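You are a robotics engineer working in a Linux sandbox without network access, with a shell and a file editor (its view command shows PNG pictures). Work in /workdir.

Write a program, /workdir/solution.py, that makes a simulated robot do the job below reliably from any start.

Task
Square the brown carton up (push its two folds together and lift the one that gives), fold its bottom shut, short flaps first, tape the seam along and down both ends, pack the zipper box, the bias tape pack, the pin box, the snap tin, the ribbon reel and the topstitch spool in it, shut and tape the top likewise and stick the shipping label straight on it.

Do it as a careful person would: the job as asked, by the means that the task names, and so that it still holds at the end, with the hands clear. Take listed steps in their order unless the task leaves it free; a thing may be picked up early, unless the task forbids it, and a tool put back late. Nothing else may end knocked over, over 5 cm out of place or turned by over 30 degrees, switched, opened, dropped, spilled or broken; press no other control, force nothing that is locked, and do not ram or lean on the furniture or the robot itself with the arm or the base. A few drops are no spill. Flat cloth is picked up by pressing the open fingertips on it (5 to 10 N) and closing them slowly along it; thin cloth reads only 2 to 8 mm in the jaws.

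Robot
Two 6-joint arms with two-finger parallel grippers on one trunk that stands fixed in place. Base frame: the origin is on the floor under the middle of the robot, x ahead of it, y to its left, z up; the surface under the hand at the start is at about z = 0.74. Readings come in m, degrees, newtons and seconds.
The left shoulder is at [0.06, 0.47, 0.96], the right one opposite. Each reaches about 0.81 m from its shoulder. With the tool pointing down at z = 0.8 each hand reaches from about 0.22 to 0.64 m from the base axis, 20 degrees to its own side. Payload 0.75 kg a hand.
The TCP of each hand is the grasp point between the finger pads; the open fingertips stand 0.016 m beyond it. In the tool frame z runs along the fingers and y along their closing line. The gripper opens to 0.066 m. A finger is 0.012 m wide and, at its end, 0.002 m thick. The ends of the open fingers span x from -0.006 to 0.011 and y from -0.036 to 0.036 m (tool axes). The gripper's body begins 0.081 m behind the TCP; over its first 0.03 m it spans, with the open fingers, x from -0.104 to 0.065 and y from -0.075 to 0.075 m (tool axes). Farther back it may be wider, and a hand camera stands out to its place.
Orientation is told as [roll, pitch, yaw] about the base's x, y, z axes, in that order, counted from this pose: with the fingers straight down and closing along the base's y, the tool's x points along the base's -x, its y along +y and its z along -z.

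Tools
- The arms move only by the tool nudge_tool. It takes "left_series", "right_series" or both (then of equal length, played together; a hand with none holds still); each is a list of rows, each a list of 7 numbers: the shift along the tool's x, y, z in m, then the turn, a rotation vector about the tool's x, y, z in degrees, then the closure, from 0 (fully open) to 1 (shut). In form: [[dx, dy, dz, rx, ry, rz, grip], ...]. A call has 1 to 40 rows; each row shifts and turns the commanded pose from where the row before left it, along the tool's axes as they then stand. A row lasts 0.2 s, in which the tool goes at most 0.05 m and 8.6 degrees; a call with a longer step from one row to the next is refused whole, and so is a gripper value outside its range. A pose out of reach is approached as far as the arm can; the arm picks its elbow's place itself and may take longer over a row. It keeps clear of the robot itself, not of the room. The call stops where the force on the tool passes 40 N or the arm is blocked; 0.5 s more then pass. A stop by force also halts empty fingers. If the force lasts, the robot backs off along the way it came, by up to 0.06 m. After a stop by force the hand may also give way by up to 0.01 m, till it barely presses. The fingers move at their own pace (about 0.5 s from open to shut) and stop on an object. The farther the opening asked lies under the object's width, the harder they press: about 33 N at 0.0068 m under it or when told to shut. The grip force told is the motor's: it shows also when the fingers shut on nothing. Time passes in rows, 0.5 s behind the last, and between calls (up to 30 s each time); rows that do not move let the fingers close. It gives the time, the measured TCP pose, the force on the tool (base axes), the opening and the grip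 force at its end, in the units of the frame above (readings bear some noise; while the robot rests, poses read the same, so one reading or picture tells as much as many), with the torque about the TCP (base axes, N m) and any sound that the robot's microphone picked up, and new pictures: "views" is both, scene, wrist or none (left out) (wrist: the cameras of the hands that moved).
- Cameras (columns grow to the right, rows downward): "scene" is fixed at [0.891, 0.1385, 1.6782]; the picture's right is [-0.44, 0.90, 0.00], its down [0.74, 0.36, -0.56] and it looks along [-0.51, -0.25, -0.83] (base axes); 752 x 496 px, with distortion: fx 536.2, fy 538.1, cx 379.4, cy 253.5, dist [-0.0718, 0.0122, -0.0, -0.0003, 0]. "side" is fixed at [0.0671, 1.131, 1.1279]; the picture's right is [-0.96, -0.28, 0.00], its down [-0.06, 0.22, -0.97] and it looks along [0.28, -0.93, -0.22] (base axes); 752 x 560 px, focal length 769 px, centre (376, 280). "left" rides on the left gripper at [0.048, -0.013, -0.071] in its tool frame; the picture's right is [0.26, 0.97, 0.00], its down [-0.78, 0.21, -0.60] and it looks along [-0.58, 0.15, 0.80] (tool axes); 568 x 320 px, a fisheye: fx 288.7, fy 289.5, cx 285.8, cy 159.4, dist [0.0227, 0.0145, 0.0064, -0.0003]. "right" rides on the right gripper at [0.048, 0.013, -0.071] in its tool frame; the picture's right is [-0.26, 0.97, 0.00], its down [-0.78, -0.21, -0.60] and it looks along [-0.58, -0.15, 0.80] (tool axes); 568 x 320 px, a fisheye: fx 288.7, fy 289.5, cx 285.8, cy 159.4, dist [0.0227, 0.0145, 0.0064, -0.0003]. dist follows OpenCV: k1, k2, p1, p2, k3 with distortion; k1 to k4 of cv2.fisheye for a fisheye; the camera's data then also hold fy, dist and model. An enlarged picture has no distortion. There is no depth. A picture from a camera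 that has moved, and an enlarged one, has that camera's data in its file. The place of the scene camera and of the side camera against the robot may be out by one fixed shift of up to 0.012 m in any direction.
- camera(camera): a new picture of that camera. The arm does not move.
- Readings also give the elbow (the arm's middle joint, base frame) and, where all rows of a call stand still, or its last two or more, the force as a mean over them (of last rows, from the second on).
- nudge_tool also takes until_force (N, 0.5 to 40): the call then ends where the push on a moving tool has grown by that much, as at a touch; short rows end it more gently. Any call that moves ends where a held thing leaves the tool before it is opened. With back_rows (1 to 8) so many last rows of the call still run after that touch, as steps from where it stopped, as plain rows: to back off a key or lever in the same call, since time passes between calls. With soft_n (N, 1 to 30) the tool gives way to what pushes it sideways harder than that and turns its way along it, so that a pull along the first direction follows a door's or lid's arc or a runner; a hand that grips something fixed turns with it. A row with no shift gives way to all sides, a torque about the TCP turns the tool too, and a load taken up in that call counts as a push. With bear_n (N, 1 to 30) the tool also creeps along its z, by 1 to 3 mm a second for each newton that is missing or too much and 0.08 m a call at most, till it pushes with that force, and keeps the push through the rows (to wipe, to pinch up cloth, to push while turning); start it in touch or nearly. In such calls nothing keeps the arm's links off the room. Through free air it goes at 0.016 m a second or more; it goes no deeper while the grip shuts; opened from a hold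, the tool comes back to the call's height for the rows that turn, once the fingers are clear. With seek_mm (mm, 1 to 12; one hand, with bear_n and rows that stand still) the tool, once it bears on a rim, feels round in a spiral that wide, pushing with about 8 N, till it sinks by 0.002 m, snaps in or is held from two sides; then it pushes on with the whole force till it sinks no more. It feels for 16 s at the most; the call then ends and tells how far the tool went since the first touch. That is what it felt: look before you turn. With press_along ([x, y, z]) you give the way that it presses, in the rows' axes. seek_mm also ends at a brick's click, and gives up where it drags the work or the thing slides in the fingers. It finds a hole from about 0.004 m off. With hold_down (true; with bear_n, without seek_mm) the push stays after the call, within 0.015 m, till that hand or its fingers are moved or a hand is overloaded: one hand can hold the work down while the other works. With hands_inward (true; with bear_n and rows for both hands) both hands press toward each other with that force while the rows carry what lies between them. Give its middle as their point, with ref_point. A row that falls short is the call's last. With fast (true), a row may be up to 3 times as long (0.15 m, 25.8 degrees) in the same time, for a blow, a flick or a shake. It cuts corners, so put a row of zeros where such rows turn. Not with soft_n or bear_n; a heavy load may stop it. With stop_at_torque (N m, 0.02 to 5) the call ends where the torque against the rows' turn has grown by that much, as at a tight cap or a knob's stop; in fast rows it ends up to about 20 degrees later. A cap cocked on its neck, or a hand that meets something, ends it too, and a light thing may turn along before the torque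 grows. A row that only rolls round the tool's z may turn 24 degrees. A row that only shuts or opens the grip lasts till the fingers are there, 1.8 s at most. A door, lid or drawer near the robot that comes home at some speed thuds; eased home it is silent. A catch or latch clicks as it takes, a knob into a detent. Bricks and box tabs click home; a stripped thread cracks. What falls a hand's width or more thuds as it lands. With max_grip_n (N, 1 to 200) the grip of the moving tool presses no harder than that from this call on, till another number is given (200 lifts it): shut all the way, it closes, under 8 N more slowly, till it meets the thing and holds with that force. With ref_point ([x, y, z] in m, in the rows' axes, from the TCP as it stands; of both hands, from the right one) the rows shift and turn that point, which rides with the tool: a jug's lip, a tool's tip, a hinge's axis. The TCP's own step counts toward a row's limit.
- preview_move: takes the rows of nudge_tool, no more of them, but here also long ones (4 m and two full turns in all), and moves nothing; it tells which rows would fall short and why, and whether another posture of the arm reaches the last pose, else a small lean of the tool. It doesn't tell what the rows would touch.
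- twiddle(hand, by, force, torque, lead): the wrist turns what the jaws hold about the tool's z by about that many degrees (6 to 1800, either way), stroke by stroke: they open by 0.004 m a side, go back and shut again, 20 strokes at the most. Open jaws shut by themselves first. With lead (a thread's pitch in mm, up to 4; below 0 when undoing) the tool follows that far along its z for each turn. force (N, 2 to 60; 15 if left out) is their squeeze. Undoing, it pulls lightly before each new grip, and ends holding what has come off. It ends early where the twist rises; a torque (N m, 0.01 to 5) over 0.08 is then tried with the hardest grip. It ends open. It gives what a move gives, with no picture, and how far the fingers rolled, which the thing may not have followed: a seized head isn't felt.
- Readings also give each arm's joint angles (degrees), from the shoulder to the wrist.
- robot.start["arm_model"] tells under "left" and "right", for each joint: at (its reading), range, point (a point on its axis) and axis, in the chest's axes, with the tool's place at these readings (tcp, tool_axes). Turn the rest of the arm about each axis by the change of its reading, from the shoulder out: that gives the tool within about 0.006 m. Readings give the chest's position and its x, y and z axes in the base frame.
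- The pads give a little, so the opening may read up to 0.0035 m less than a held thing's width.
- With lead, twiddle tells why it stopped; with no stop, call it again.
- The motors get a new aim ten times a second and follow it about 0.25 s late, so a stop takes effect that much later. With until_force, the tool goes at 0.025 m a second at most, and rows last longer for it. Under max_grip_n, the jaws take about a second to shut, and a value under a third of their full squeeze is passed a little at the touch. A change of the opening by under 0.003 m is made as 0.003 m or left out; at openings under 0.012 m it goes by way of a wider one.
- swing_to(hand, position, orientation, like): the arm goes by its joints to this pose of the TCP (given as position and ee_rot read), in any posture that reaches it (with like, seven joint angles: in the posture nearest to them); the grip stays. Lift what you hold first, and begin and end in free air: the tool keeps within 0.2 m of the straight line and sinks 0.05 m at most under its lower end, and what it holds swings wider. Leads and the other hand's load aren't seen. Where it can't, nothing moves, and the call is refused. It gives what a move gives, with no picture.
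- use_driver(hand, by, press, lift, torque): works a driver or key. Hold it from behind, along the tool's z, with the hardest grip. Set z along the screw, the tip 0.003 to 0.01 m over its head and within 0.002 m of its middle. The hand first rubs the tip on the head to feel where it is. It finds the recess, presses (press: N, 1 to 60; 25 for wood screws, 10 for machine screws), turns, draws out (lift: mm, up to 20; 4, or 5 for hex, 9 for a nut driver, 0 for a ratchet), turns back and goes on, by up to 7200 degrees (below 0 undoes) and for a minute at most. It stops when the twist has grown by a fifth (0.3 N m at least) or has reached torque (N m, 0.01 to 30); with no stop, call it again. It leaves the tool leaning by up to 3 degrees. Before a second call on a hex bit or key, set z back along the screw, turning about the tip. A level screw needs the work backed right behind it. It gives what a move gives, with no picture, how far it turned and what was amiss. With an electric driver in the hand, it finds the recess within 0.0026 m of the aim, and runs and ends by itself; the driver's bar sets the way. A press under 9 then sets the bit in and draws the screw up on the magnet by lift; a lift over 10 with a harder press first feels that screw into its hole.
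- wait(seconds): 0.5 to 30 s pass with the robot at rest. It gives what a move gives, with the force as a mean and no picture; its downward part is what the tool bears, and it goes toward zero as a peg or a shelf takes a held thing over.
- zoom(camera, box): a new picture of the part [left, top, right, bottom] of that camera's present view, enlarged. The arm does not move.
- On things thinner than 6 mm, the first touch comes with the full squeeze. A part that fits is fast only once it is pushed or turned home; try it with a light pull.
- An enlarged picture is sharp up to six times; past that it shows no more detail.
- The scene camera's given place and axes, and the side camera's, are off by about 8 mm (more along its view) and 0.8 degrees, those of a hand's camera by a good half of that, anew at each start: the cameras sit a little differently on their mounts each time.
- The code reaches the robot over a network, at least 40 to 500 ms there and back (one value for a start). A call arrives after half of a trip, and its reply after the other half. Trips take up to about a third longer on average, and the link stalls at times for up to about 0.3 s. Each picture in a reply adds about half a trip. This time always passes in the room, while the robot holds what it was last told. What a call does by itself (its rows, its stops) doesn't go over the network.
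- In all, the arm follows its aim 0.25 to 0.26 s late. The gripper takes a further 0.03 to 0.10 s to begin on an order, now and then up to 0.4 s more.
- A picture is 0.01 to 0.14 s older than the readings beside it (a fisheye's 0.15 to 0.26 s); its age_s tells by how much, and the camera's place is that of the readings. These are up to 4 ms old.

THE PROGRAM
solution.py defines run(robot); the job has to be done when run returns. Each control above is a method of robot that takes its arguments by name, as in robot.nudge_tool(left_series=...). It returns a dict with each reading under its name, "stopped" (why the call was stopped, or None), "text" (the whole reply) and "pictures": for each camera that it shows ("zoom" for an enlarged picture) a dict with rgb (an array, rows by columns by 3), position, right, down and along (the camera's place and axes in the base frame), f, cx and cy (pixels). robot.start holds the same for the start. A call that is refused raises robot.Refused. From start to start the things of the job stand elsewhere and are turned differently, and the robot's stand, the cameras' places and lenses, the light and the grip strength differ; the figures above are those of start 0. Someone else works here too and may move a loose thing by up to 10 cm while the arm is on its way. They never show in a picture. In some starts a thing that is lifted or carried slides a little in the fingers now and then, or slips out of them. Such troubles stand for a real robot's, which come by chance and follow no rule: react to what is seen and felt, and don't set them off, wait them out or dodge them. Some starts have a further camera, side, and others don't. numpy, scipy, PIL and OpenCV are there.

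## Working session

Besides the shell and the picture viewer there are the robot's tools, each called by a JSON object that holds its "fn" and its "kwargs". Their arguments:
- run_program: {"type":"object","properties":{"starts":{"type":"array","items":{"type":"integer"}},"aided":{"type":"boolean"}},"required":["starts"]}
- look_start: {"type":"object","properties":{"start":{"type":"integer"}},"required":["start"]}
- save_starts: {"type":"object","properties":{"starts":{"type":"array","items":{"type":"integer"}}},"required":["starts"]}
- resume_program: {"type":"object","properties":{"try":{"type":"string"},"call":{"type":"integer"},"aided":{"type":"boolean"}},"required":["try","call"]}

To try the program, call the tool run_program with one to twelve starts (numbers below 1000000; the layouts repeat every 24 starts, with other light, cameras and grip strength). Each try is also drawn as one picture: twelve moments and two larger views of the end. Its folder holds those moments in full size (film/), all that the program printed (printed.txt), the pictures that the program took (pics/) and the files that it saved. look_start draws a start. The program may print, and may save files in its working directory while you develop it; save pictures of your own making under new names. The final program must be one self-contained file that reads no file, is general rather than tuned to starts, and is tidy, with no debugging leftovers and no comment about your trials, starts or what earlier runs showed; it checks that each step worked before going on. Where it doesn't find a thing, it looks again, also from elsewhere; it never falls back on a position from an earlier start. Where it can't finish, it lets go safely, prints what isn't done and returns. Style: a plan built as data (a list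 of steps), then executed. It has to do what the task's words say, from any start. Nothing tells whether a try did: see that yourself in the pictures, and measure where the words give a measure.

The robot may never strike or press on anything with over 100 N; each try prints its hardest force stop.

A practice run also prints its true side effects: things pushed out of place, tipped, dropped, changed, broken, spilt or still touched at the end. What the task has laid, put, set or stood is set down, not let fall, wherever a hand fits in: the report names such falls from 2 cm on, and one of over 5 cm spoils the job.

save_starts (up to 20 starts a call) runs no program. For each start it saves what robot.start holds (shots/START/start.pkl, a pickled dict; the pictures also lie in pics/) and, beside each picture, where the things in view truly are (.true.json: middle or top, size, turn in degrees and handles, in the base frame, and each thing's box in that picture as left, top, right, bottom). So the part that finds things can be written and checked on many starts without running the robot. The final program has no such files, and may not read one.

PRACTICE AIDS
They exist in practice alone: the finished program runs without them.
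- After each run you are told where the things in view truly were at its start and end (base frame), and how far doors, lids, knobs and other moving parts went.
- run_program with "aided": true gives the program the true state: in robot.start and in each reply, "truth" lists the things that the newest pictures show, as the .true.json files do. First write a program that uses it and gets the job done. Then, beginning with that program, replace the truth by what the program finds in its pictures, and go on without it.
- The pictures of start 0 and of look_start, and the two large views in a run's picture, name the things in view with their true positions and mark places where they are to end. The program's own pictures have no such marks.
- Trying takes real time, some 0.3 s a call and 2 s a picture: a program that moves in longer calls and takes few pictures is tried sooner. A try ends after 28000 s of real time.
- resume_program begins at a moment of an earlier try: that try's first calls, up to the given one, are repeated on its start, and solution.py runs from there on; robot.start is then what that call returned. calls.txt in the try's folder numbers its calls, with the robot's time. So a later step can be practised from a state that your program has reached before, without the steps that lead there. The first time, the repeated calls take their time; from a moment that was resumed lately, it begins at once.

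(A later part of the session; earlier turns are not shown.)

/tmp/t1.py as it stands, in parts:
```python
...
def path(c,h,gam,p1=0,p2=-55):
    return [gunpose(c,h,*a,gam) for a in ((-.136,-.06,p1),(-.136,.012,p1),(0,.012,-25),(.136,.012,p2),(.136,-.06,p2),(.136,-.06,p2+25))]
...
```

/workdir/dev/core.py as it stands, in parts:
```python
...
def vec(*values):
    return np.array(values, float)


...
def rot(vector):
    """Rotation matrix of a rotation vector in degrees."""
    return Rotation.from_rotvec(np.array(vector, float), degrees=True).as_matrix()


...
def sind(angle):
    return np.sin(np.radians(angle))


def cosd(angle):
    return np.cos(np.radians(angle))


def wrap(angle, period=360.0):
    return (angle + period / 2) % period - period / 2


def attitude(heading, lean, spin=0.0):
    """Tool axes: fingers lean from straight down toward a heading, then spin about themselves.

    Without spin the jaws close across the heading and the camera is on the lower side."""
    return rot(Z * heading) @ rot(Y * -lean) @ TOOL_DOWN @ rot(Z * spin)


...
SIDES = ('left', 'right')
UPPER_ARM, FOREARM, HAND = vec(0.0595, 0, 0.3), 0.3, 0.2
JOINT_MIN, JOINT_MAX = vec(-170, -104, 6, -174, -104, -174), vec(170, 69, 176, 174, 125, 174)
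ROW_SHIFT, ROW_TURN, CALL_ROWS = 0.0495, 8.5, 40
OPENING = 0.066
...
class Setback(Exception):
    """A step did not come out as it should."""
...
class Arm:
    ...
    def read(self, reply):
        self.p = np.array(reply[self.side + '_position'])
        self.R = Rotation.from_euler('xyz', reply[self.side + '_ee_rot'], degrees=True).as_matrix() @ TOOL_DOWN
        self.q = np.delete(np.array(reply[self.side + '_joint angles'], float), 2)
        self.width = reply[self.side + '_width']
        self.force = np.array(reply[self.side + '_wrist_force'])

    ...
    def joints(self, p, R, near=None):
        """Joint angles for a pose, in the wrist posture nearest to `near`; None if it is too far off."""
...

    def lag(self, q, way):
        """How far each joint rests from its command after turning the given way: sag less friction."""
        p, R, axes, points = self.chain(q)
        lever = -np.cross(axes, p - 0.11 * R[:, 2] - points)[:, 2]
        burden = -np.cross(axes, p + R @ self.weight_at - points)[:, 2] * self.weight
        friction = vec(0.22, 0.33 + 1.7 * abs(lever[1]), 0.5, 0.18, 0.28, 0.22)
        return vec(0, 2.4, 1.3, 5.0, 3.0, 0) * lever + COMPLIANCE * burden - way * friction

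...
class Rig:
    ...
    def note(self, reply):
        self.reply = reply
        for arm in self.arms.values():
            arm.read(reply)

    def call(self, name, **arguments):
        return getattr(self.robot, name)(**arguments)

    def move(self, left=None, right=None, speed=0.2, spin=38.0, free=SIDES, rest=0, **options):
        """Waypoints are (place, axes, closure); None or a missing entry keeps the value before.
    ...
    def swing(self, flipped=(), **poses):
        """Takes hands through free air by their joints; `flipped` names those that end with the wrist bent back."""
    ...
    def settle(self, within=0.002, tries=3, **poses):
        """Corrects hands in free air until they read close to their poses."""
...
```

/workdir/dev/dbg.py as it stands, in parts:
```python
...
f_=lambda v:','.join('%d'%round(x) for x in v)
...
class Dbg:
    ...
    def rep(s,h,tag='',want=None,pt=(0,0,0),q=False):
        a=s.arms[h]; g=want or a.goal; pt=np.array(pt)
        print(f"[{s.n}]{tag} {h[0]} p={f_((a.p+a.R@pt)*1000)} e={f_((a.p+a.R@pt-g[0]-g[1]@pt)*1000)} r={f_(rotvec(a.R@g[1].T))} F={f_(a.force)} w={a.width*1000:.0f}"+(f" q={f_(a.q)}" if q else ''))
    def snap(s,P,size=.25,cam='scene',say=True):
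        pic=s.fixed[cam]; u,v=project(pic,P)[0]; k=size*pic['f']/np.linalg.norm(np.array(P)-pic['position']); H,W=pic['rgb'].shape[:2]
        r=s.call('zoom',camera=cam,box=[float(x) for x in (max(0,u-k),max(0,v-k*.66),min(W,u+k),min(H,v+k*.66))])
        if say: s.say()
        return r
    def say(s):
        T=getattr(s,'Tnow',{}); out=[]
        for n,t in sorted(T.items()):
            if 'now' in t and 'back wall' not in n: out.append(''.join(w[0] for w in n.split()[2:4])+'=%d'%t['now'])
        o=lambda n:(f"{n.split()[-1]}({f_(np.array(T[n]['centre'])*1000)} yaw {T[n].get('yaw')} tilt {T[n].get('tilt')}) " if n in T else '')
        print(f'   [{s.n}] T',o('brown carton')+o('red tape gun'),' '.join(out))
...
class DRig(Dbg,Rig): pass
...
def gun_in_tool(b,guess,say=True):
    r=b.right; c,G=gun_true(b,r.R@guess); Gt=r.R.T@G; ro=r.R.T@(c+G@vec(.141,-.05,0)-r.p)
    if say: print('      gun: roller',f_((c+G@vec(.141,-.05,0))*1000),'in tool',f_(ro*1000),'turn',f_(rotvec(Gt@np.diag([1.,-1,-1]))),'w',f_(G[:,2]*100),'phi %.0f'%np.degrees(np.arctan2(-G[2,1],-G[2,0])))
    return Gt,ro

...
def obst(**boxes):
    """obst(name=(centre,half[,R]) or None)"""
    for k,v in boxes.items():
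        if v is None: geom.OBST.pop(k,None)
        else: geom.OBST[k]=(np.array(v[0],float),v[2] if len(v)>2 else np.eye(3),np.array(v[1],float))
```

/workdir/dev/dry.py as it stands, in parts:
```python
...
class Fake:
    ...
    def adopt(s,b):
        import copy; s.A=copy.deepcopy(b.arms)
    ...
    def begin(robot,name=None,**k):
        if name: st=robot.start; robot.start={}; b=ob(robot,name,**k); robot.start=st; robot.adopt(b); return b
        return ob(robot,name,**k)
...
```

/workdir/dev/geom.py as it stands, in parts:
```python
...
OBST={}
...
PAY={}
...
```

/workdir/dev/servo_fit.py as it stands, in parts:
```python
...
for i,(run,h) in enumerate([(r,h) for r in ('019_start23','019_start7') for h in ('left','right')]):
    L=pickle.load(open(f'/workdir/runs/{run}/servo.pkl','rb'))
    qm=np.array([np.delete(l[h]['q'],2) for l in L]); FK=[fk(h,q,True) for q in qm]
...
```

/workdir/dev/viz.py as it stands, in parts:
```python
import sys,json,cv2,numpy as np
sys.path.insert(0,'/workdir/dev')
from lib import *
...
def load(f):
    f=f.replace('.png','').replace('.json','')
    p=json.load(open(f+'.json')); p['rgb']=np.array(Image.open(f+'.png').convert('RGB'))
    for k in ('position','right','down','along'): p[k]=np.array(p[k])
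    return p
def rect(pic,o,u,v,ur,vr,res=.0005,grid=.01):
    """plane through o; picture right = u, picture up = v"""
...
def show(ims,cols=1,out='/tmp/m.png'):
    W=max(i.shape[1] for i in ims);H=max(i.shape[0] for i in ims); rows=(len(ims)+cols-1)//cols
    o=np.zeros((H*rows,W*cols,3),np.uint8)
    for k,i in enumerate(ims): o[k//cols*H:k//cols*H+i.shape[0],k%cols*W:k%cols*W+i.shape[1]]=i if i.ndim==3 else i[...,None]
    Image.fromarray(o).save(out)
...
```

```bash
cd /workdir; cat > /tmp/lay.py <<'E'
import json,os,numpy as np
for k in range(24):
    T={}
    for c in ('left','right','side','scene'):
        f=f'/workdir/shots/{k}/pics/000_{c}.true.json'
        if os.path.exists(f): T.update({t['name']:t for t in json.load(open(f))['things']})
    if k==0: print(list(T))
    g=lambda n:(f"{T[n]['centre'][0]*100:.0f},{T[n]['centre'][1]*100:.0f}" if n in T else '?')
    y=lambda n:(f"/{T[n]['yaw']:.0f}" if n in T else '')
    print(k,'C',g('brown carton')+y('brown carton'),'L',g('shipping label')+y('shipping label'),'|',' '.join(n[:3]+' '+g(n)+(y(n) if n[0] in 'zbp' else '') for n in ('zipper box','bias tape pack','pin box','snap tin','ribbon reel','topstitch spool')),'G',g('red tape gun'), 'side' if os.path.exists(f'/workdir/shots/{k}/pics/000_side.png') else '')
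E
python3 /tmp/lay.py
```

```text
['brown carton', 'zipper box', 'brown carton inside', 'bias tape pack', 'pin box', 'snap tin', 'ribbon reel', 'topstitch spool', 'shipping label', 'brown carton left bottom flap', 'brown carton front bottom flap', 'brown carton left wall', 'brown carton back bottom flap', 'brown carton back wall', 'brown carton left top flap', 'brown carton front top flap']
0 C 40,-16/-70 L 62,9/-96 | zip 32,25/-30 bia 35,3/-89 pin 41,16/-176 sna 44,7 rib 29,12 top 52,19 G ? side
1 C 44,-14/-107 L 67,13/-112 | zip 39,12/-111 bia 55,12/45 pin 30,6/-75 sna 44,30 rib 36,25 top 57,23 G ? side
2 C 46,-22/-72 L 59,10/-90 | zip 33,23/-79 bia 38,4/-110 pin 29,1/-98 sna 52,23 rib 48,6 top 44,16 G ? side
3 C 48,-6/-90 L 67,21/-90 | zip 31,35/92 bia 57,29/-59 pin 47,27/-180 sna 35,25 rib 36,10 top 61,10 G ? side
4 C 48,-19/-95 L 62,6/-90 | zip 31,18/107 bia 40,2/-95 pin 44,12/87 sna 30,9 rib 55,-1 top 51,20 G ? side
5 C 43,-10/-90 L 62,16/-90 | zip 31,22/-93 bia 40,12/-95 pin 30,8/-28 sna 52,28 rib 52,5 top 58,5 G ? side
6 C 53,-27/-104 L 55,8/-91 | zip 31,16/-79 bia 45,-0/-88 pin 34,-8/-105 sna 61,19 rib 59,-8 top 36,2 G ? side
7 C 48,-14/-93 L 64,14/-66 | zip 34,30/162 bia 44,8/-74 pin 33,6/49 sna 33,21 rib 54,8 top 46,23 G ? side
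8 C 43,-20/-90 L 62,6/-90 | zip 49,3/11 bia 52,16/178 pin 31,1/-86 sna 43,19 rib 63,-9 top 48,-5 G ? side
9 C 36,-22/-87 L 59,14/-86 | zip 35,18/9 bia 42,-0/94 pin 30,-4/5 sna 66,-16 rib 31,8 top 51,18 G ? side
10 C 37,-14/-68 L 64,11/-98 | zip 38,21/72 bia 42,6/154 pin 53,15/110 sna 32,6 rib 58,-7 top 38,31 G ? side
11 C 35,-13/-77 L 64,21/-88 | zip 31,23/-89 bia 40,14/-125 pin 30,12/-79 sna 50,30 rib 54,14 top 41,27 G ? side
12 C 38,-14/-77 L 63,18/-102 | zip 39,25/-26 bia 46,7/6 pin 34,6/-116 sna 62,-6 rib 50,22 top 29,15 G ? side
13 C 43,-10/-90 L 62,16/-90 | zip 32,27/-178 bia 52,8/-141 pin 31,10/-130 sna 42,18 rib 60,26 top 50,28 G ? side
14 C 50,-2/-97 L 69,28/-114 | zip 34,30/-108 bia 54,17/-122 pin 32,15/88 sna 46,31 rib 68,13 top 58,29 G ? side
15 C 41,-19/-75 L 63,12/-113 | zip 34,23/61 bia 40,6/-106 pin 50,12/23 sna 31,2 rib 50,3 top 50,21 G ? side
16 C 43,-10/-90 L 62,16/-90 | zip 30,24/124 bia 39,18/-91 pin 49,21/-66 sna 41,29 rib 50,5 top 63,6 G ? side
17 C 48,-6/-90 L 67,21/-90 | zip 34,32/2 bia 55,11/1 pin 57,19/-152 sna 43,33 rib 50,32 top 57,27 G ? side
18 C 43,-10/-90 L 62,16/-90 | zip 42,31/-174 bia 31,31/-2 pin 30,14/-152 sna 40,15 rib 50,6 top 54,18 G ? side
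19 C 41,-7/-69 L 68,19/-91 | zip 30,40/-11 bia 43,21/-93 pin 32,18/-90 sna 30,31 rib 66,34 top 43,35 G ? side
20 C 43,-12/-82 L 62,14/-81 | zip 31,26/80 bia 63,29/-32 pin 39,8/-75 sna 30,8 rib 41,24 top 51,9 G ? side
21 C 48,-6/-90 L 67,21/-90 | zip 32,34/86 bia 46,20/66 pin 36,16/-86 sna 45,36 rib 66,10 top 59,33 G ? side
22 C 48,-6/-90 L 67,21/-90 | zip 34,34/-136 bia 43,34/88 pin 53,26/158 sna 53,34 rib 32,20 top 43,15 G ? side
23 C 48,-6/-90 L 67,21/-90 | zip 34,16/-59 bia 47,13/70 pin 56,33/9 sna 44,34 rib 47,27 top 38,32 G ? side
```

```bash
cd /workdir; cat > /tmp/top.py <<'E'
import sys; sys.path.insert(0,'/workdir/dev')
from viz import *
ims=[]
for k in map(int,sys.argv[1:]):
    p=load(f'/workdir/shots/{k}/pics/000_scene')
    im=rect(p,(0,0,.74),(0,-1,0),(1,0,0),(-.7,.75),(.1,.9),res=.0022,grid=0)
    for y in np.arange(-.7,.71,.1):
        cv2.line(im,(int((y+.7)/.0022),0),(int((y+.7)/.0022),8),(255,255,0)); cv2.putText(im,'%d'%round(-y*10),(int((y+.7)/.0022),20),0,.35,(255,255,0))
    for x in np.arange(.2,.81,.1):
        cv2.line(im,(0,int((.9-x)/.0022)),(8,int((.9-x)/.0022)),(255,255,0)); cv2.putText(im,'%d'%round(x*10),(10,int((.9-x)/.0022)+4),0,.35,(255,255,0))
    cv2.putText(im,str(k),(600,50),0,1,(255,0,0),2); ims.append(im)
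show(ims,2)
E
python3 /tmp/top.py 6 8 9 0 2 4
```

```text
(no output)
```

View /tmp/m.png

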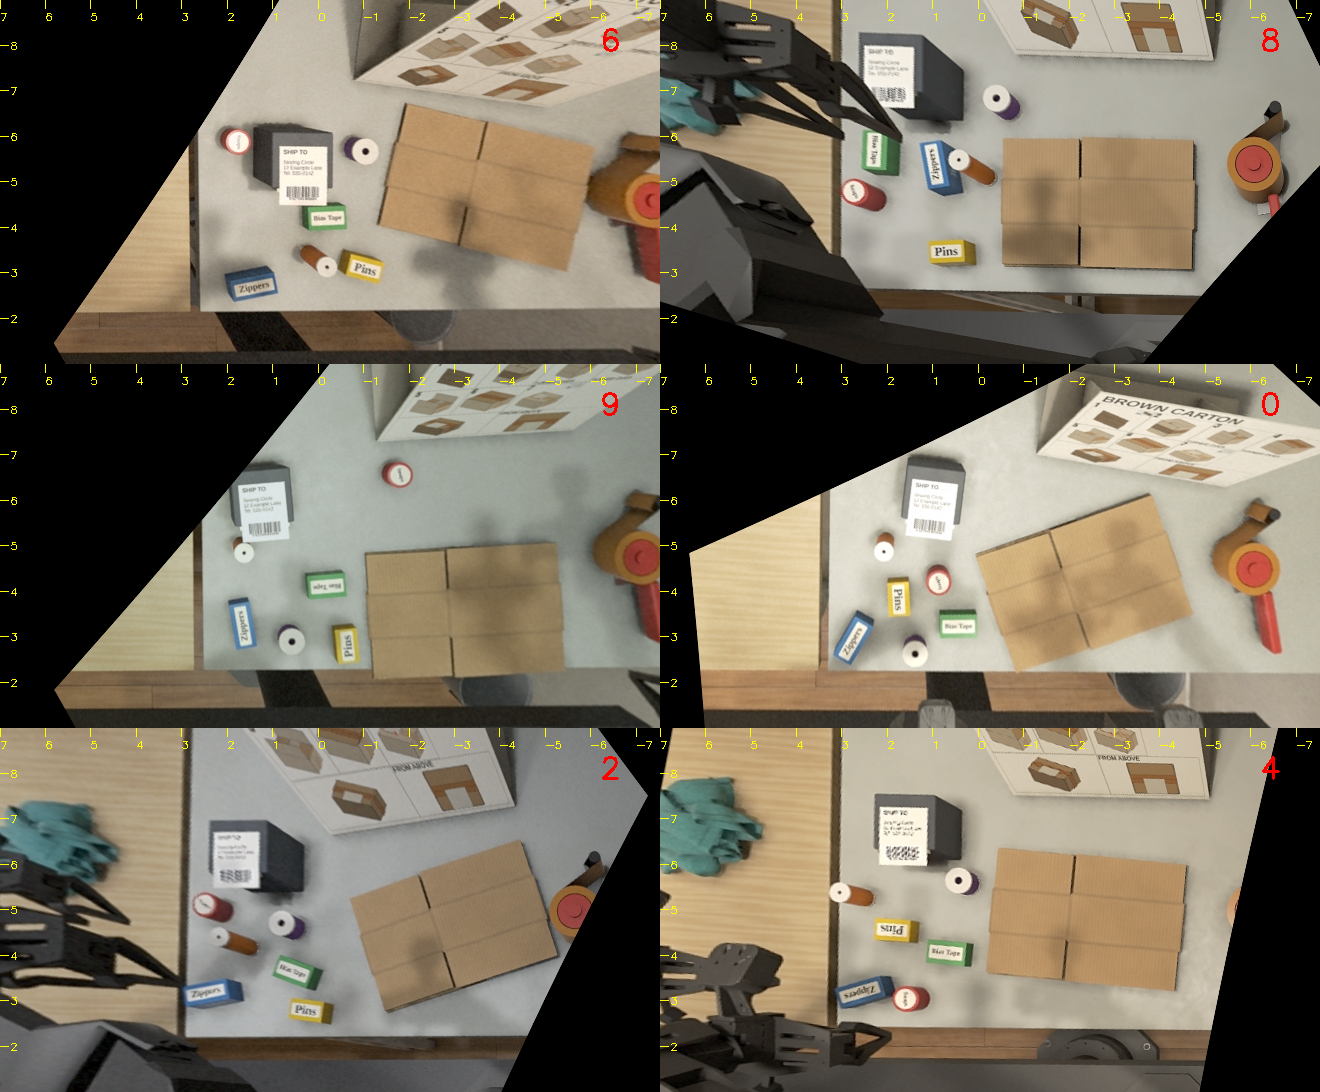

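```bash
cd /workdir; cat > /tmp/top2.py <<'E'
import sys; sys.path.insert(0,'/workdir/dev')
from viz import *
ims=[]
for k in range(24):
    row=[]
    for cam in ('scene','side'):
        p=load(f'/workdir/shots/{k}/pics/000_{cam}')
        r=.004
        im=rect(p,(0,0,.74),(0,-1,0),(1,0,0),(-.7,-.05),(.1,.8),res=r,grid=0)
        for y in np.arange(-.7,0,.1): cv2.line(im,(int((y+.7)/r),0),(int((y+.7)/r),6),(255,0,0))
        for x in np.arange(.2,.81,.1): cv2.line(im,(0,int((.8-x)/r)),(6,int((.8-x)/r)),(255,0,0))
        cv2.putText(im,str(k),(10,25),0,.6,(255,0,0),2); row.append(im)
    ims.append(np.hstack(row))
show(ims,4)
E
python3 /tmp/top2.py
```

```text
(no output)
```

View /tmp/m.png

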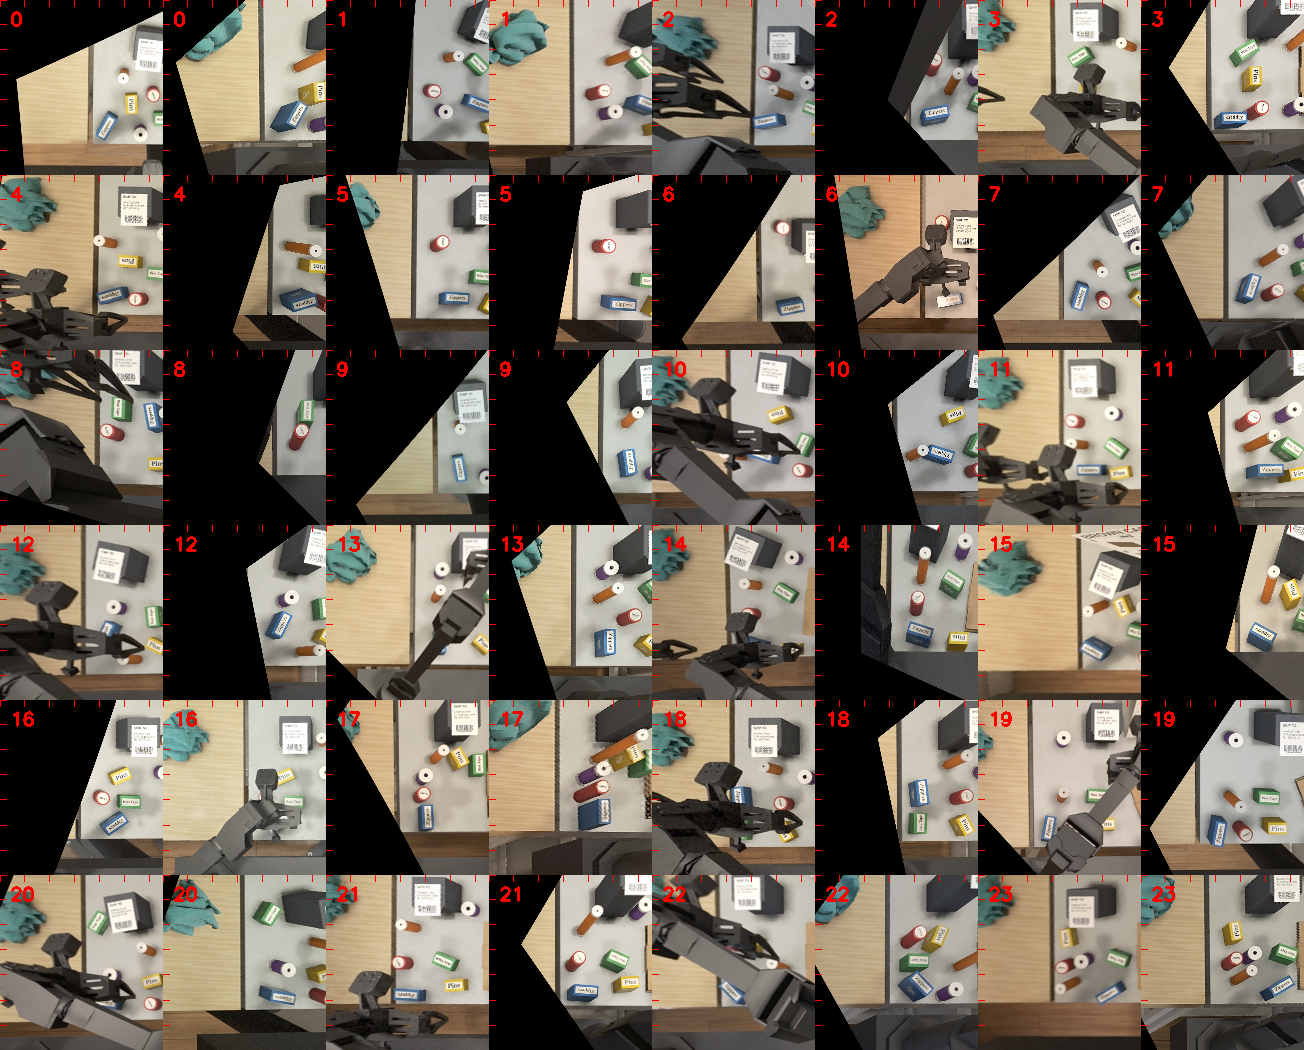

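```bash
cd /workdir; python3 - <<'E'
import json,os,pickle
for k in (0,6):
  for c in ('scene','left','right','side'):
    d=json.load(open(f'shots/{k}/pics/000_{c}.true.json')); print(k,c,[x for x in d if x!='things'],len(d['things']),[t['name'] for t in d['things'] if 'carton' not in t['name']])
d=json.load(open('shots/0/pics/000_scene.true.json'))
for t in d['things'][:30]: print(t)
s=pickle.load(open('shots/0/start.pkl','rb')); print(list(s)); print({k:v for k,v in s['pictures']['left'].items() if k!='rgb'})
E
ls runs/065_start23 runs/065_start23/pics | head -30; cat runs/065_start23/calls.txt | tail -3
```

```text
0 scene ['time_s'] 16 ['zipper box', 'bias tape pack', 'pin box', 'snap tin', 'ribbon reel', 'topstitch spool', 'shipping label']
0 left ['time_s'] 16 ['zipper box', 'bias tape pack', 'pin box', 'snap tin', 'ribbon reel', 'topstitch spool', 'shipping label']
0 right ['time_s'] 16 ['zipper box', 'bias tape pack', 'pin box', 'snap tin', 'ribbon reel', 'topstitch spool', 'shipping label']
0 side ['time_s'] 16 ['zipper box', 'bias tape pack', 'pin box', 'snap tin', 'ribbon reel', 'topstitch spool', 'shipping label']
6 scene ['time_s'] 16 ['zipper box', 'bias tape pack', 'pin box', 'snap tin', 'ribbon reel', 'topstitch spool', 'shipping label', 'label feeder']
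6 left ['time_s'] 16 ['zipper box', 'bias tape pack', 'pin box', 'snap tin', 'ribbon reel', 'topstitch spool', 'shipping label', 'label feeder']
6 right ['time_s'] 16 ['zipper box', 'bias tape pack', 'pin box', 'snap tin', 'ribbon reel', 'topstitch spool', 'shipping label', 'label feeder']
6 side ['time_s'] 16 ['zipper box', 'bias tape pack', 'pin box', 'snap tin', 'ribbon reel', 'topstitch spool', 'shipping label', 'label feeder']
{'name': 'brown carton', 'centre': [0.405, -0.165, 0.742], 'size': [0.24, 0.101, 0.004], 'yaw': -70.0, 'tilt': 0, 'foot_top_z': [0.74, 0.743]}
{'name': 'zipper box', 'centre': [0.32, 0.252, 0.754], 'size': [0.095, 0.044, 0.028], 'yaw': -30.0, 'tilt': 0, 'foot_top_z': [0.74, 0.768], 'box': [546, 300, 601, 348]}
{'name': 'brown carton inside', 'top': [0.363, -0.18, 0.828], 'size': [0.228, 0.158], 'yaw': -70.0}
{'name': 'bias tape pack', 'centre': [0.349, 0.028, 0.751], 'size': [0.08, 0.05, 0.022], 'yaw': -89.0, 'tilt': 0, 'foot_top_z': [0.74, 0.762], 'box': [437, 272, 483, 312]}
{'name': 'pin box', 'centre': [0.407, 0.156, 0.752], 'size': [0.072, 0.046, 0.024], 'yaw': -176.0, 'tilt': 0, 'foot_top_z': [0.74, 0.764], 'box': [494, 319, 530, 365]}
{'name': 'snap tin', 'centre': [0.445, 0.071, 0.755], 'size': [0.054, 0.054, 0.03], 'yaw': 22.0, 'tilt': 0, 'foot_top_z': [0.74, 0.77], 'box': [448, 324, 478, 356]}
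{'name': 'ribbon reel', 'centre': [0.293, 0.12, 0.754], 'size': [0.054, 0.051, 0.028], 'yaw': 166.0, 'tilt': 0, 'foot_top_z': [0.74, 0.768], 'box': [499, 271, 528, 302]}
{'name': 'topstitch spool', 'centre': [0.522, 0.187, 0.768], 'size': [0.04, 0.038, 0.056], 'yaw': 111.0, 'tilt': 0, 'foot_top_z': [0.74, 0.796], 'box': [495, 383, 523, 416]}
{'name': 'shipping label', 'centre': [0.615, 0.09, 0.815], 'size': [0.092, 0.114, 0.0], 'yaw': -96.0, 'tilt': 0, 'foot_top_z': [0.814, 0.816], 'box': [396, 372, 481, 461]}
{'name': 'brown carton left bottom flap', 'centre': [0.309, -0.162, 0.749], 'handles': [[0.285, -0.2, 0.75]], 'moves': 'turns', 'axis': [0.34, -0.94, 0.03], 'pivot': [0.349, -0.148, 0.749], 'now': 0.0, 'shut_open': [90.0, 0.0], 'box': [341, 222, 423, 264]}
{'name': 'brown carton front bottom flap', 'centre': [0.317, -0.197, 0.742], 'handles': [[0.271, -0.172, 0.742]], 'moves': 'turns', 'axis': [-0.34, 0.94, 0.0], 'pivot': [0.357, -0.182, 0.742], 'now': 0.0, 'shut_open': [90.0, 0.0], 'box': [339, 223, 420, 254]}
{'name': 'brown carton left wall', 'centre': [0.393, -0.132, 0.749], 'moves': 'turns', 'axis': [-0.94, -0.34, 0.0], 'pivot': [0.422, -0.212, 0.75], 'now': 2.0, 'shut_open': [90.0, 0.0], 'box': [332, 254, 422, 305]}
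{'name': 'brown carton back bottom flap', 'centre': [0.374, -0.357, 0.752], 'handles': [[0.354, -0.405, 0.752]], 'moves': 'turns', 'axis': [0.34, -0.94, 0.0], 'pivot': [0.415, -0.342, 0.752], 'now': 0.0, 'shut_open': [90.0, 0.0], 'box': [230, 211, 345, 253]}
{'name': 'brown carton back wall', 'centre': [0.462, -0.325, 0.752], 'moves': 'turns', 'axis': [-0.94, -0.34, 0.0], 'pivot': [0.503, -0.438, 0.75], 'now': 178.0, 'shut_open': [90.0, 0.0], 'box': [215, 242, 341, 296]}
{'name': 'brown carton left top flap', 'centre': [0.478, -0.102, 0.749], 'handles': [[0.511, -0.09, 0.749]], 'moves': 'turns', 'axis': [-0.34, 0.94, -0.03], 'pivot': [0.437, -0.116, 0.749], 'now': 0.0, 'shut_open': [90.0, 0.0], 'box': [326, 294, 416, 344]}
{'name': 'brown carton front top flap', 'centre': [0.493, -0.134, 0.742], 'handles': [[0.526, -0.122, 0.742]], 'moves': 'turns', 'axis': [0.34, -0.94, 0.0], 'pivot': [0.453, -0.148, 0.742], 'now': 0.0, 'shut_open': [90.0, 0.0], 'box': [291, 297, 413, 347]}
['stopped', 'text', 't', 'left_position', 'left_ee_rot', 'left_wrist_force', 'left_wrist_torque', 'left_width', 'left_gripper_force', 'left_joint angles', 'left_elbow', 'right_position', 'right_ee_rot', 'right_wrist_force', 'right_wrist_torque', 'right_width', 'right_gripper_force', 'right_joint angles', 'right_elbow', 'chest position', 'chest axes', 'pictures', 'arm_model']
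{'position': array([0.2915, 0.0885, 1.066 ]), 'right': array([-0.2559,  0.9667,  0.0114]), 'down': array([0.7803, 0.1995, 0.5928]), 'along': array([ 0.5707,  0.1605, -0.8053]), 'f': 288.7, 'cx': 285.8, 'cy': 159.4, 'fy': 289.5, 'dist': array([ 0.0227,  0.0145,  0.0064, -0.0003]), 'model': 'fisheye', 'age_s': 0.212}
runs/065_start23:
calls.txt
film
film.png
pics
printed.txt
s399.pkl
solution.py

runs/065_start23/pics:
441_zoom.json
441_zoom.png
443_zoom.json
443_zoom.png
445_zoom.json
445_zoom.png
447_zoom.json
447_zoom.png
449_zoom.json
449_zoom.png
451_zoom.json
451_zoom.png
453_zoom.json
453_zoom.png
457_zoom.json
457_zoom.png
459_zoom.json
459_zoom.png
462_zoom.json
462_zoom.png
397 821.6 s nudge_tool
398 821.9 s zoom
399 822.3 s zoom
```

```bash
cd /workdir; df -h . | tail -1; cp dev/job.py dev/job_v1.py; cat > dev/job.py <<'E'
from core import *

# ---------------------------------------------------------------- the things of the job

TABLE = 0.74
TIP = vec(0, 0, 0.016)
HALF_LENGTH, HALF_WIDTH, FLAP = 0.122, 0.087, 0.083
FLAT_EDGE, LEFT_FOLD, RIGHT_FOLD = 0.1355, -0.12, 0.29
BOTTOM_UP, UPRIGHT = 0.185, 0.101

SIZES = {'zipper box': (0.095, 0.044, 0.028), 'bias tape pack': (0.08, 0.05, 0.022),
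         'pin box': (0.072, 0.046, 0.024), 'snap tin': (0.054, 0.054, 0.03),
         'ribbon reel': (0.052, 0.052, 0.028), 'topstitch spool': (0.039, 0.039, 0.056)}
ITEM_GRIP, FULL_GRIP = 12, 200

# Where each item stands in the carton, the hand's lean there and how far off its middle it is held.
SLOTS = {'ribbon reel': (vec(0, 0.049, 0.004), 22, 0), 'bias tape pack': (vec(-0.03, -0.026, 0.008), 5, 0.02),
         'pin box': (vec(0.03, -0.026, 0.008), 5, 0.02), 'zipper box': (vec(0, -0.031, 0.031), 6, 0.018),
         'topstitch spool': (vec(0, 0.052, 0.032), 18, 0), 'snap tin': (vec(0, -0.022, 0.059), 6, 0)}

GUN_GRIP, GUN_ROLLER, GUN_NOSE = vec(-0.05, -0.017, -0.005), vec(0.141, -0.05, 0), vec(0.153, -0.05, -0.029)
GUN_ROLL = vec(0.0365, 0.0095, 0)
GUN_TO_TOOL = np.diag([1.0, -1.0, -1.0])
GUN_UPRIGHT = rot(Z * -90) @ rot(Y * 90)
GUN_BEARING, GUN_REACH = -8.0, 0.47

FEEDER_MIDDLE, FEEDER_SIZE = vec(0.014, 0, -0.075), (0.144, 0.12, 0.076)


def at(place, R, point, grip=None):
    """The waypoint that brings a point of the tool to a place."""
    return place - R @ point, R, grip


def closure(width):
    return float(np.clip(1 - width / OPENING, 0, 1))


def together(poses):
    return {side: [pose[side] for pose in poses] for side in poses[0]}


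def viewing(target, heading, elevation, distance):
    """The waypoint from which a hand's camera sees a place beside the open fingers."""
    ray = rot(Z * heading) @ vec(cosd(elevation), 0, -sind(elevation))
    return at(target - ray * distance, attitude(heading, 68 - elevation), vec(0.048, 0, -0.071), 0)


def hand_points(opening):
    """Points of the fingers and the gripper's body that come nearest to things beside the work."""
    fingers = [(x, side * (opening / 2 + 0.003 + min(0.035, 0.47 * back)), 0.016 - back)
               for back in (0, 0.015, 0.03, 0.05, 0.075) for side in (1, -1)
               for x in (max(-0.03, -0.006 - 0.4 * back), min(0.03, 0.011 + 0.4 * back))]
    cube = [(0.066, y, z) for y in (-0.026, 0, 0.026) for z in (-0.062, -0.09)]
    rail = [(x, y, -0.081) for x in (-0.03, 0.03) for y in (-0.075, -0.04, 0, 0.04, 0.075)]
    return np.array(fingers + cube + rail + [(-0.11, y, -0.098) for y in (-0.024, 0.024)])


class Frame:
    """A place and a turn about the vertical."""

    def __init__(self, origin, yaw):
        self.origin, self.yaw, self.R = np.array(origin, float), yaw, rot(Z * yaw)

    def __call__(self, x, y, z):
        return self.origin + self.R @ vec(x, y, z)

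    def local(self, points):
        return (points - self.origin) @ self.R

    def toward(self, other, share):
        return Frame(self.origin + (other.origin - self.origin) * share, self.yaw + (other.yaw - self.yaw) * share)

    def gap(self, other):
        return np.linalg.norm((other.origin - self.origin)[:2])

    def clearance(self, size, points):
        """The least distance of points from a box, or a cylinder, that stands here."""
        q = self.local(points) - Z * size[2] / 2
        if size[0] == size[1]:
            out = np.c_[np.hypot(q[:, 0], q[:, 1]) - size[0] / 2, np.abs(q[:, 2]) - size[2] / 2]
        else:
            out = np.abs(q) - np.array(size) / 2
        return (np.linalg.norm(np.maximum(out, 0), axis=1) + np.minimum(out.max(axis=1), 0)).min()


BENCH = Frame((0.435, -0.15, TABLE), -47.0)


class Job:
    def __init__(self, rig, eyes):
        self.rig, self.eyes = rig, eyes
        self.left, self.right = rig.left, rig.right
        self.items, self.spare_spots = {}, []
        self.flat = self.shear = self.label = self.gun = None
        self.carton, self.rim = BENCH, None
        self.roller = None

    def flap_point(self, across, side, angle, radius, along=0.0, off=0.0):
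        """A point on a flap that is folded inward by an angle, `off` beyond its middle plane."""
        half, rim = (HALF_WIDTH, self.rim) if across else (HALF_LENGTH, self.rim - 0.004)
        out = side * (half - radius * sind(angle) - off * cosd(angle))
        height = rim + 0.002 + radius * cosd(angle) - off * sind(angle)
        return self.carton(along, out, height) if across else self.carton(out, along, height)

    def feeder_clearance(self, points):
        return Frame(self.label(*FEEDER_MIDDLE), self.label.yaw).clearance(FEEDER_SIZE, points)

    # ------------------------------------------------------------ looking

    def survey(self):
        for left, right in (((0.4, 0.15), (0.42, -0.2)), ((0.57, 0.17), (0.57, -0.15)), ((0.42, 0.5), (0.47, -0.55))):
            self.rig.move(left=viewing(vec(*left, TABLE), -10, 66, 0.42),
                          right=viewing(vec(*right, TABLE), 10, 66, 0.42))
            self.eyes.gather()
        self.items, self.flat, self.label, self.gun, self.spare_spots = self.eyes.layout()

    def look_at_flat(self):
        middle = self.flat(0.085, 0, 0.02)
        self.rig.swing(left=viewing(self.flat(0, 0, 0.02), -50, 48, 0.4), right=viewing(middle, 25, 62, 0.4))
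        self.flat, self.shear = self.eyes.flat(self.flat, self.shear)

    def look_at_carton(self, state):
        middle = self.carton(0, 0, self.rim / 2 + 0.03)
        self.rig.swing(left=viewing(middle, -62, 42, 0.41), right=viewing(middle, 45, 50, 0.39))
        self.carton = self.eyes.carton(self.carton, self.rim, state)

    # ------------------------------------------------------------ items

    def hand_over_spot(self):
        wall = self.carton(-HALF_LENGTH - 0.105, 0, 0)
        return Frame(wall + self.carton.R @ Y * (0.335 - wall[0]) / self.carton.R[0, 1], self.carton.yaw + 90)

    @staticmethod
    def grasp_height(name):
        height = SIZES[name][2]
        return min(height + 0.002, 0.85 * height + 0.006)

    def best_grasp(self, side, name):
        """The heading, lean and sideways lean that reach an item with the most room; None if none does."""
        arm, item, (length, width, _) = self.rig.arms[side], self.items[name], SIZES[name]
        place = item(0, 0, self.grasp_height(name))
        bearing = np.degrees(np.arctan2(*(place - arm.shoulder)[1::-1]))
        if length == width:
            options = [(bearing + turn, lean, 0) for turn in range(-80, 81, 20) for lean in range(0, 46, 5)]
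        else:
            options = [(bearing + wrap(item.yaw - bearing, 180), lean, roll)
                       for lean in range(0, 31, 5) for roll in (0, 5, -5, 10, -10)]
        hand, best, best_score = hand_points(min(OPENING, width + 0.022)), None, -np.inf
        for heading, lean, roll in options:
            R = attitude(heading, lean) @ rot(X * roll)
            if not (arm.reaches(place, R) and arm.reaches(place + Z * 0.1 - R[:, 2] * 0.02, R)):
                continue
            points = place + hand @ R.T
            room = min([0.015, self.feeder_clearance(points)] +
                       [other.clearance(SIZES[key], points) for key, other in self.items.items() if key != name])
            score = room * 1000 - 0.15 * lean - 0.5 * abs(roll) - 0.02 * abs(heading - bearing)
            if score > best_score:
                best, best_score = (heading, lean, roll), score
        return best

    def pick(self, side, name, lean=None, offset=0.0):
        """Takes an item from the table; with a lean given, along the hand-over spot.

        Returns the tool's axes against the item's."""
        arm, (length, width, _) = self.rig.arms[side], SIZES[name]
        for _ in range(4):
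            item = self.items[name]
            if lean is None:
                grasp = self.best_grasp(side, name)
            else:
                along = self.hand_over_spot().yaw
                grasp = (along if length == width else along + wrap(item.yaw - along, 180), lean, 0)
            if grasp is None:
                raise Setback(f'the {name} is out of reach')
            held = attitude(0, grasp[1]) @ rot(X * grasp[2])
            R = rot(Z * grasp[0]) @ held
            place = Frame(item.origin, grasp[0])(offset, 0, self.grasp_height(name))
            look = place + R @ vec(0.02 + offset, 0, -0.04) + Z * 0.025
            if np.linalg.norm((arm.p - look)[:2]) > 0.04:
                self.rig.move(**{side: (vec(look[0], look[1], 0.9), R, 0)})
            self.rig.move(**{side: (look, R, 0)})
            self.items[name] = self.eyes.item(name, item, side)
            if item.gap(self.items[name]) < 0.015 and (length == width or
                                                      abs(wrap(item.yaw - self.items[name].yaw, 180)) < 8):
                break
        heading = grasp[0] + (length != width) * wrap(self.items[name].yaw - grasp[0], 180)
        R = rot(Z * heading) @ held
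        place = Frame(self.items[name].origin, heading)(offset, 0, self.grasp_height(name))
        self.rig.move(**{side: [(place - R[:, 2] * 0.035, R, closure(width + 0.022)), (place, R)]}, speed=0.1)
        self.rig.move(**{side: (None, None, 1)}, rest=4, free=(), max_grip_n=ITEM_GRIP)
        self.rig.move(**{side: (place + Z * 0.1 - R[:, 2] * 0.02, R)}, free=())
        return held

    def put(self, side, place, R, above):
        arm = self.rig.arms[side]
        over = vec(place[0], place[1], above)
        self.rig.move(**{side: [(over, R), (place + Z * 0.02, R)]}, speed=0.15)
        self.rig.move(**{side: (place - Z * 0.002, R)}, speed=0.06, free=())
        self.rig.move(**{side: (None, None, closure(arm.width + 0.012))}, rest=2, free=())
        self.rig.move(**{side: (over, R)}, speed=0.15)

    def shift(self, side, name, spot):
        """Moves an item to another spot of the table."""
        held, arm = self.pick(side, name), self.rig.arms[side]
        length, width, _ = SIZES[name]
        place = spot(0, 0, self.grasp_height(name))
        bearing = np.degrees(np.arctan2(*(place - arm.shoulder)[1::-1]))
        heading = bearing if length == width else spot.yaw
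        self.put(side, place, rot(Z * heading) @ held, 0.9)
        self.items[name] = Frame(spot.origin, heading)

    def in_the_way(self, name):
        item, (length, width, _) = self.items[name], SIZES[name]
        extent = (length * abs(sind(item.yaw)) + width * abs(cosd(item.yaw)) if length != width else width) / 2
        return item.origin[1] - extent < (0.18 if item.origin[0] < 0.4 else 0.14)

    def clear_table(self):
        """Sets aside the items that lie where the carton is worked on."""
        spot = self.hand_over_spot()
        self.rig.move(right=(vec(0.36, -0.36, 1.0), attitude(20, 10)))
        for name in sorted(filter(self.in_the_way, SIZES),
                           key=lambda key: (self.best_grasp('left', key) is None, spot.gap(self.items[key]))):
            if self.best_grasp('left', name) is None:
                self.shift('right', name, spot)
                self.rig.move(right=(vec(0.36, -0.36, 1.0), attitude(20, 10)))
            self.shift('left', name, self.spare_spots.pop(0))

    def pack(self, name):
        slot, lean, offset = SLOTS[name]
        spot = self.hand_over_spot()
        self.shift('left', name, spot)
        self.rig.move(left=(vec(0.34, 0.28, 0.98), attitude(-30, 0)))
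        height = self.grasp_height(name)
        over = (spot.origin + vec(-0.015, -0.03, 0.225 + height), attitude(spot.yaw, max(lean, 20)))
        self.rig.move(right=over)
        self.pick('right', name, max(lean, 13), offset)
        self.rig.move(right=over, free=())
        self.put('right', self.carton(*(slot + vec(0, offset, height))), attitude(spot.yaw, lean), over[0][2])
        del self.items[name]
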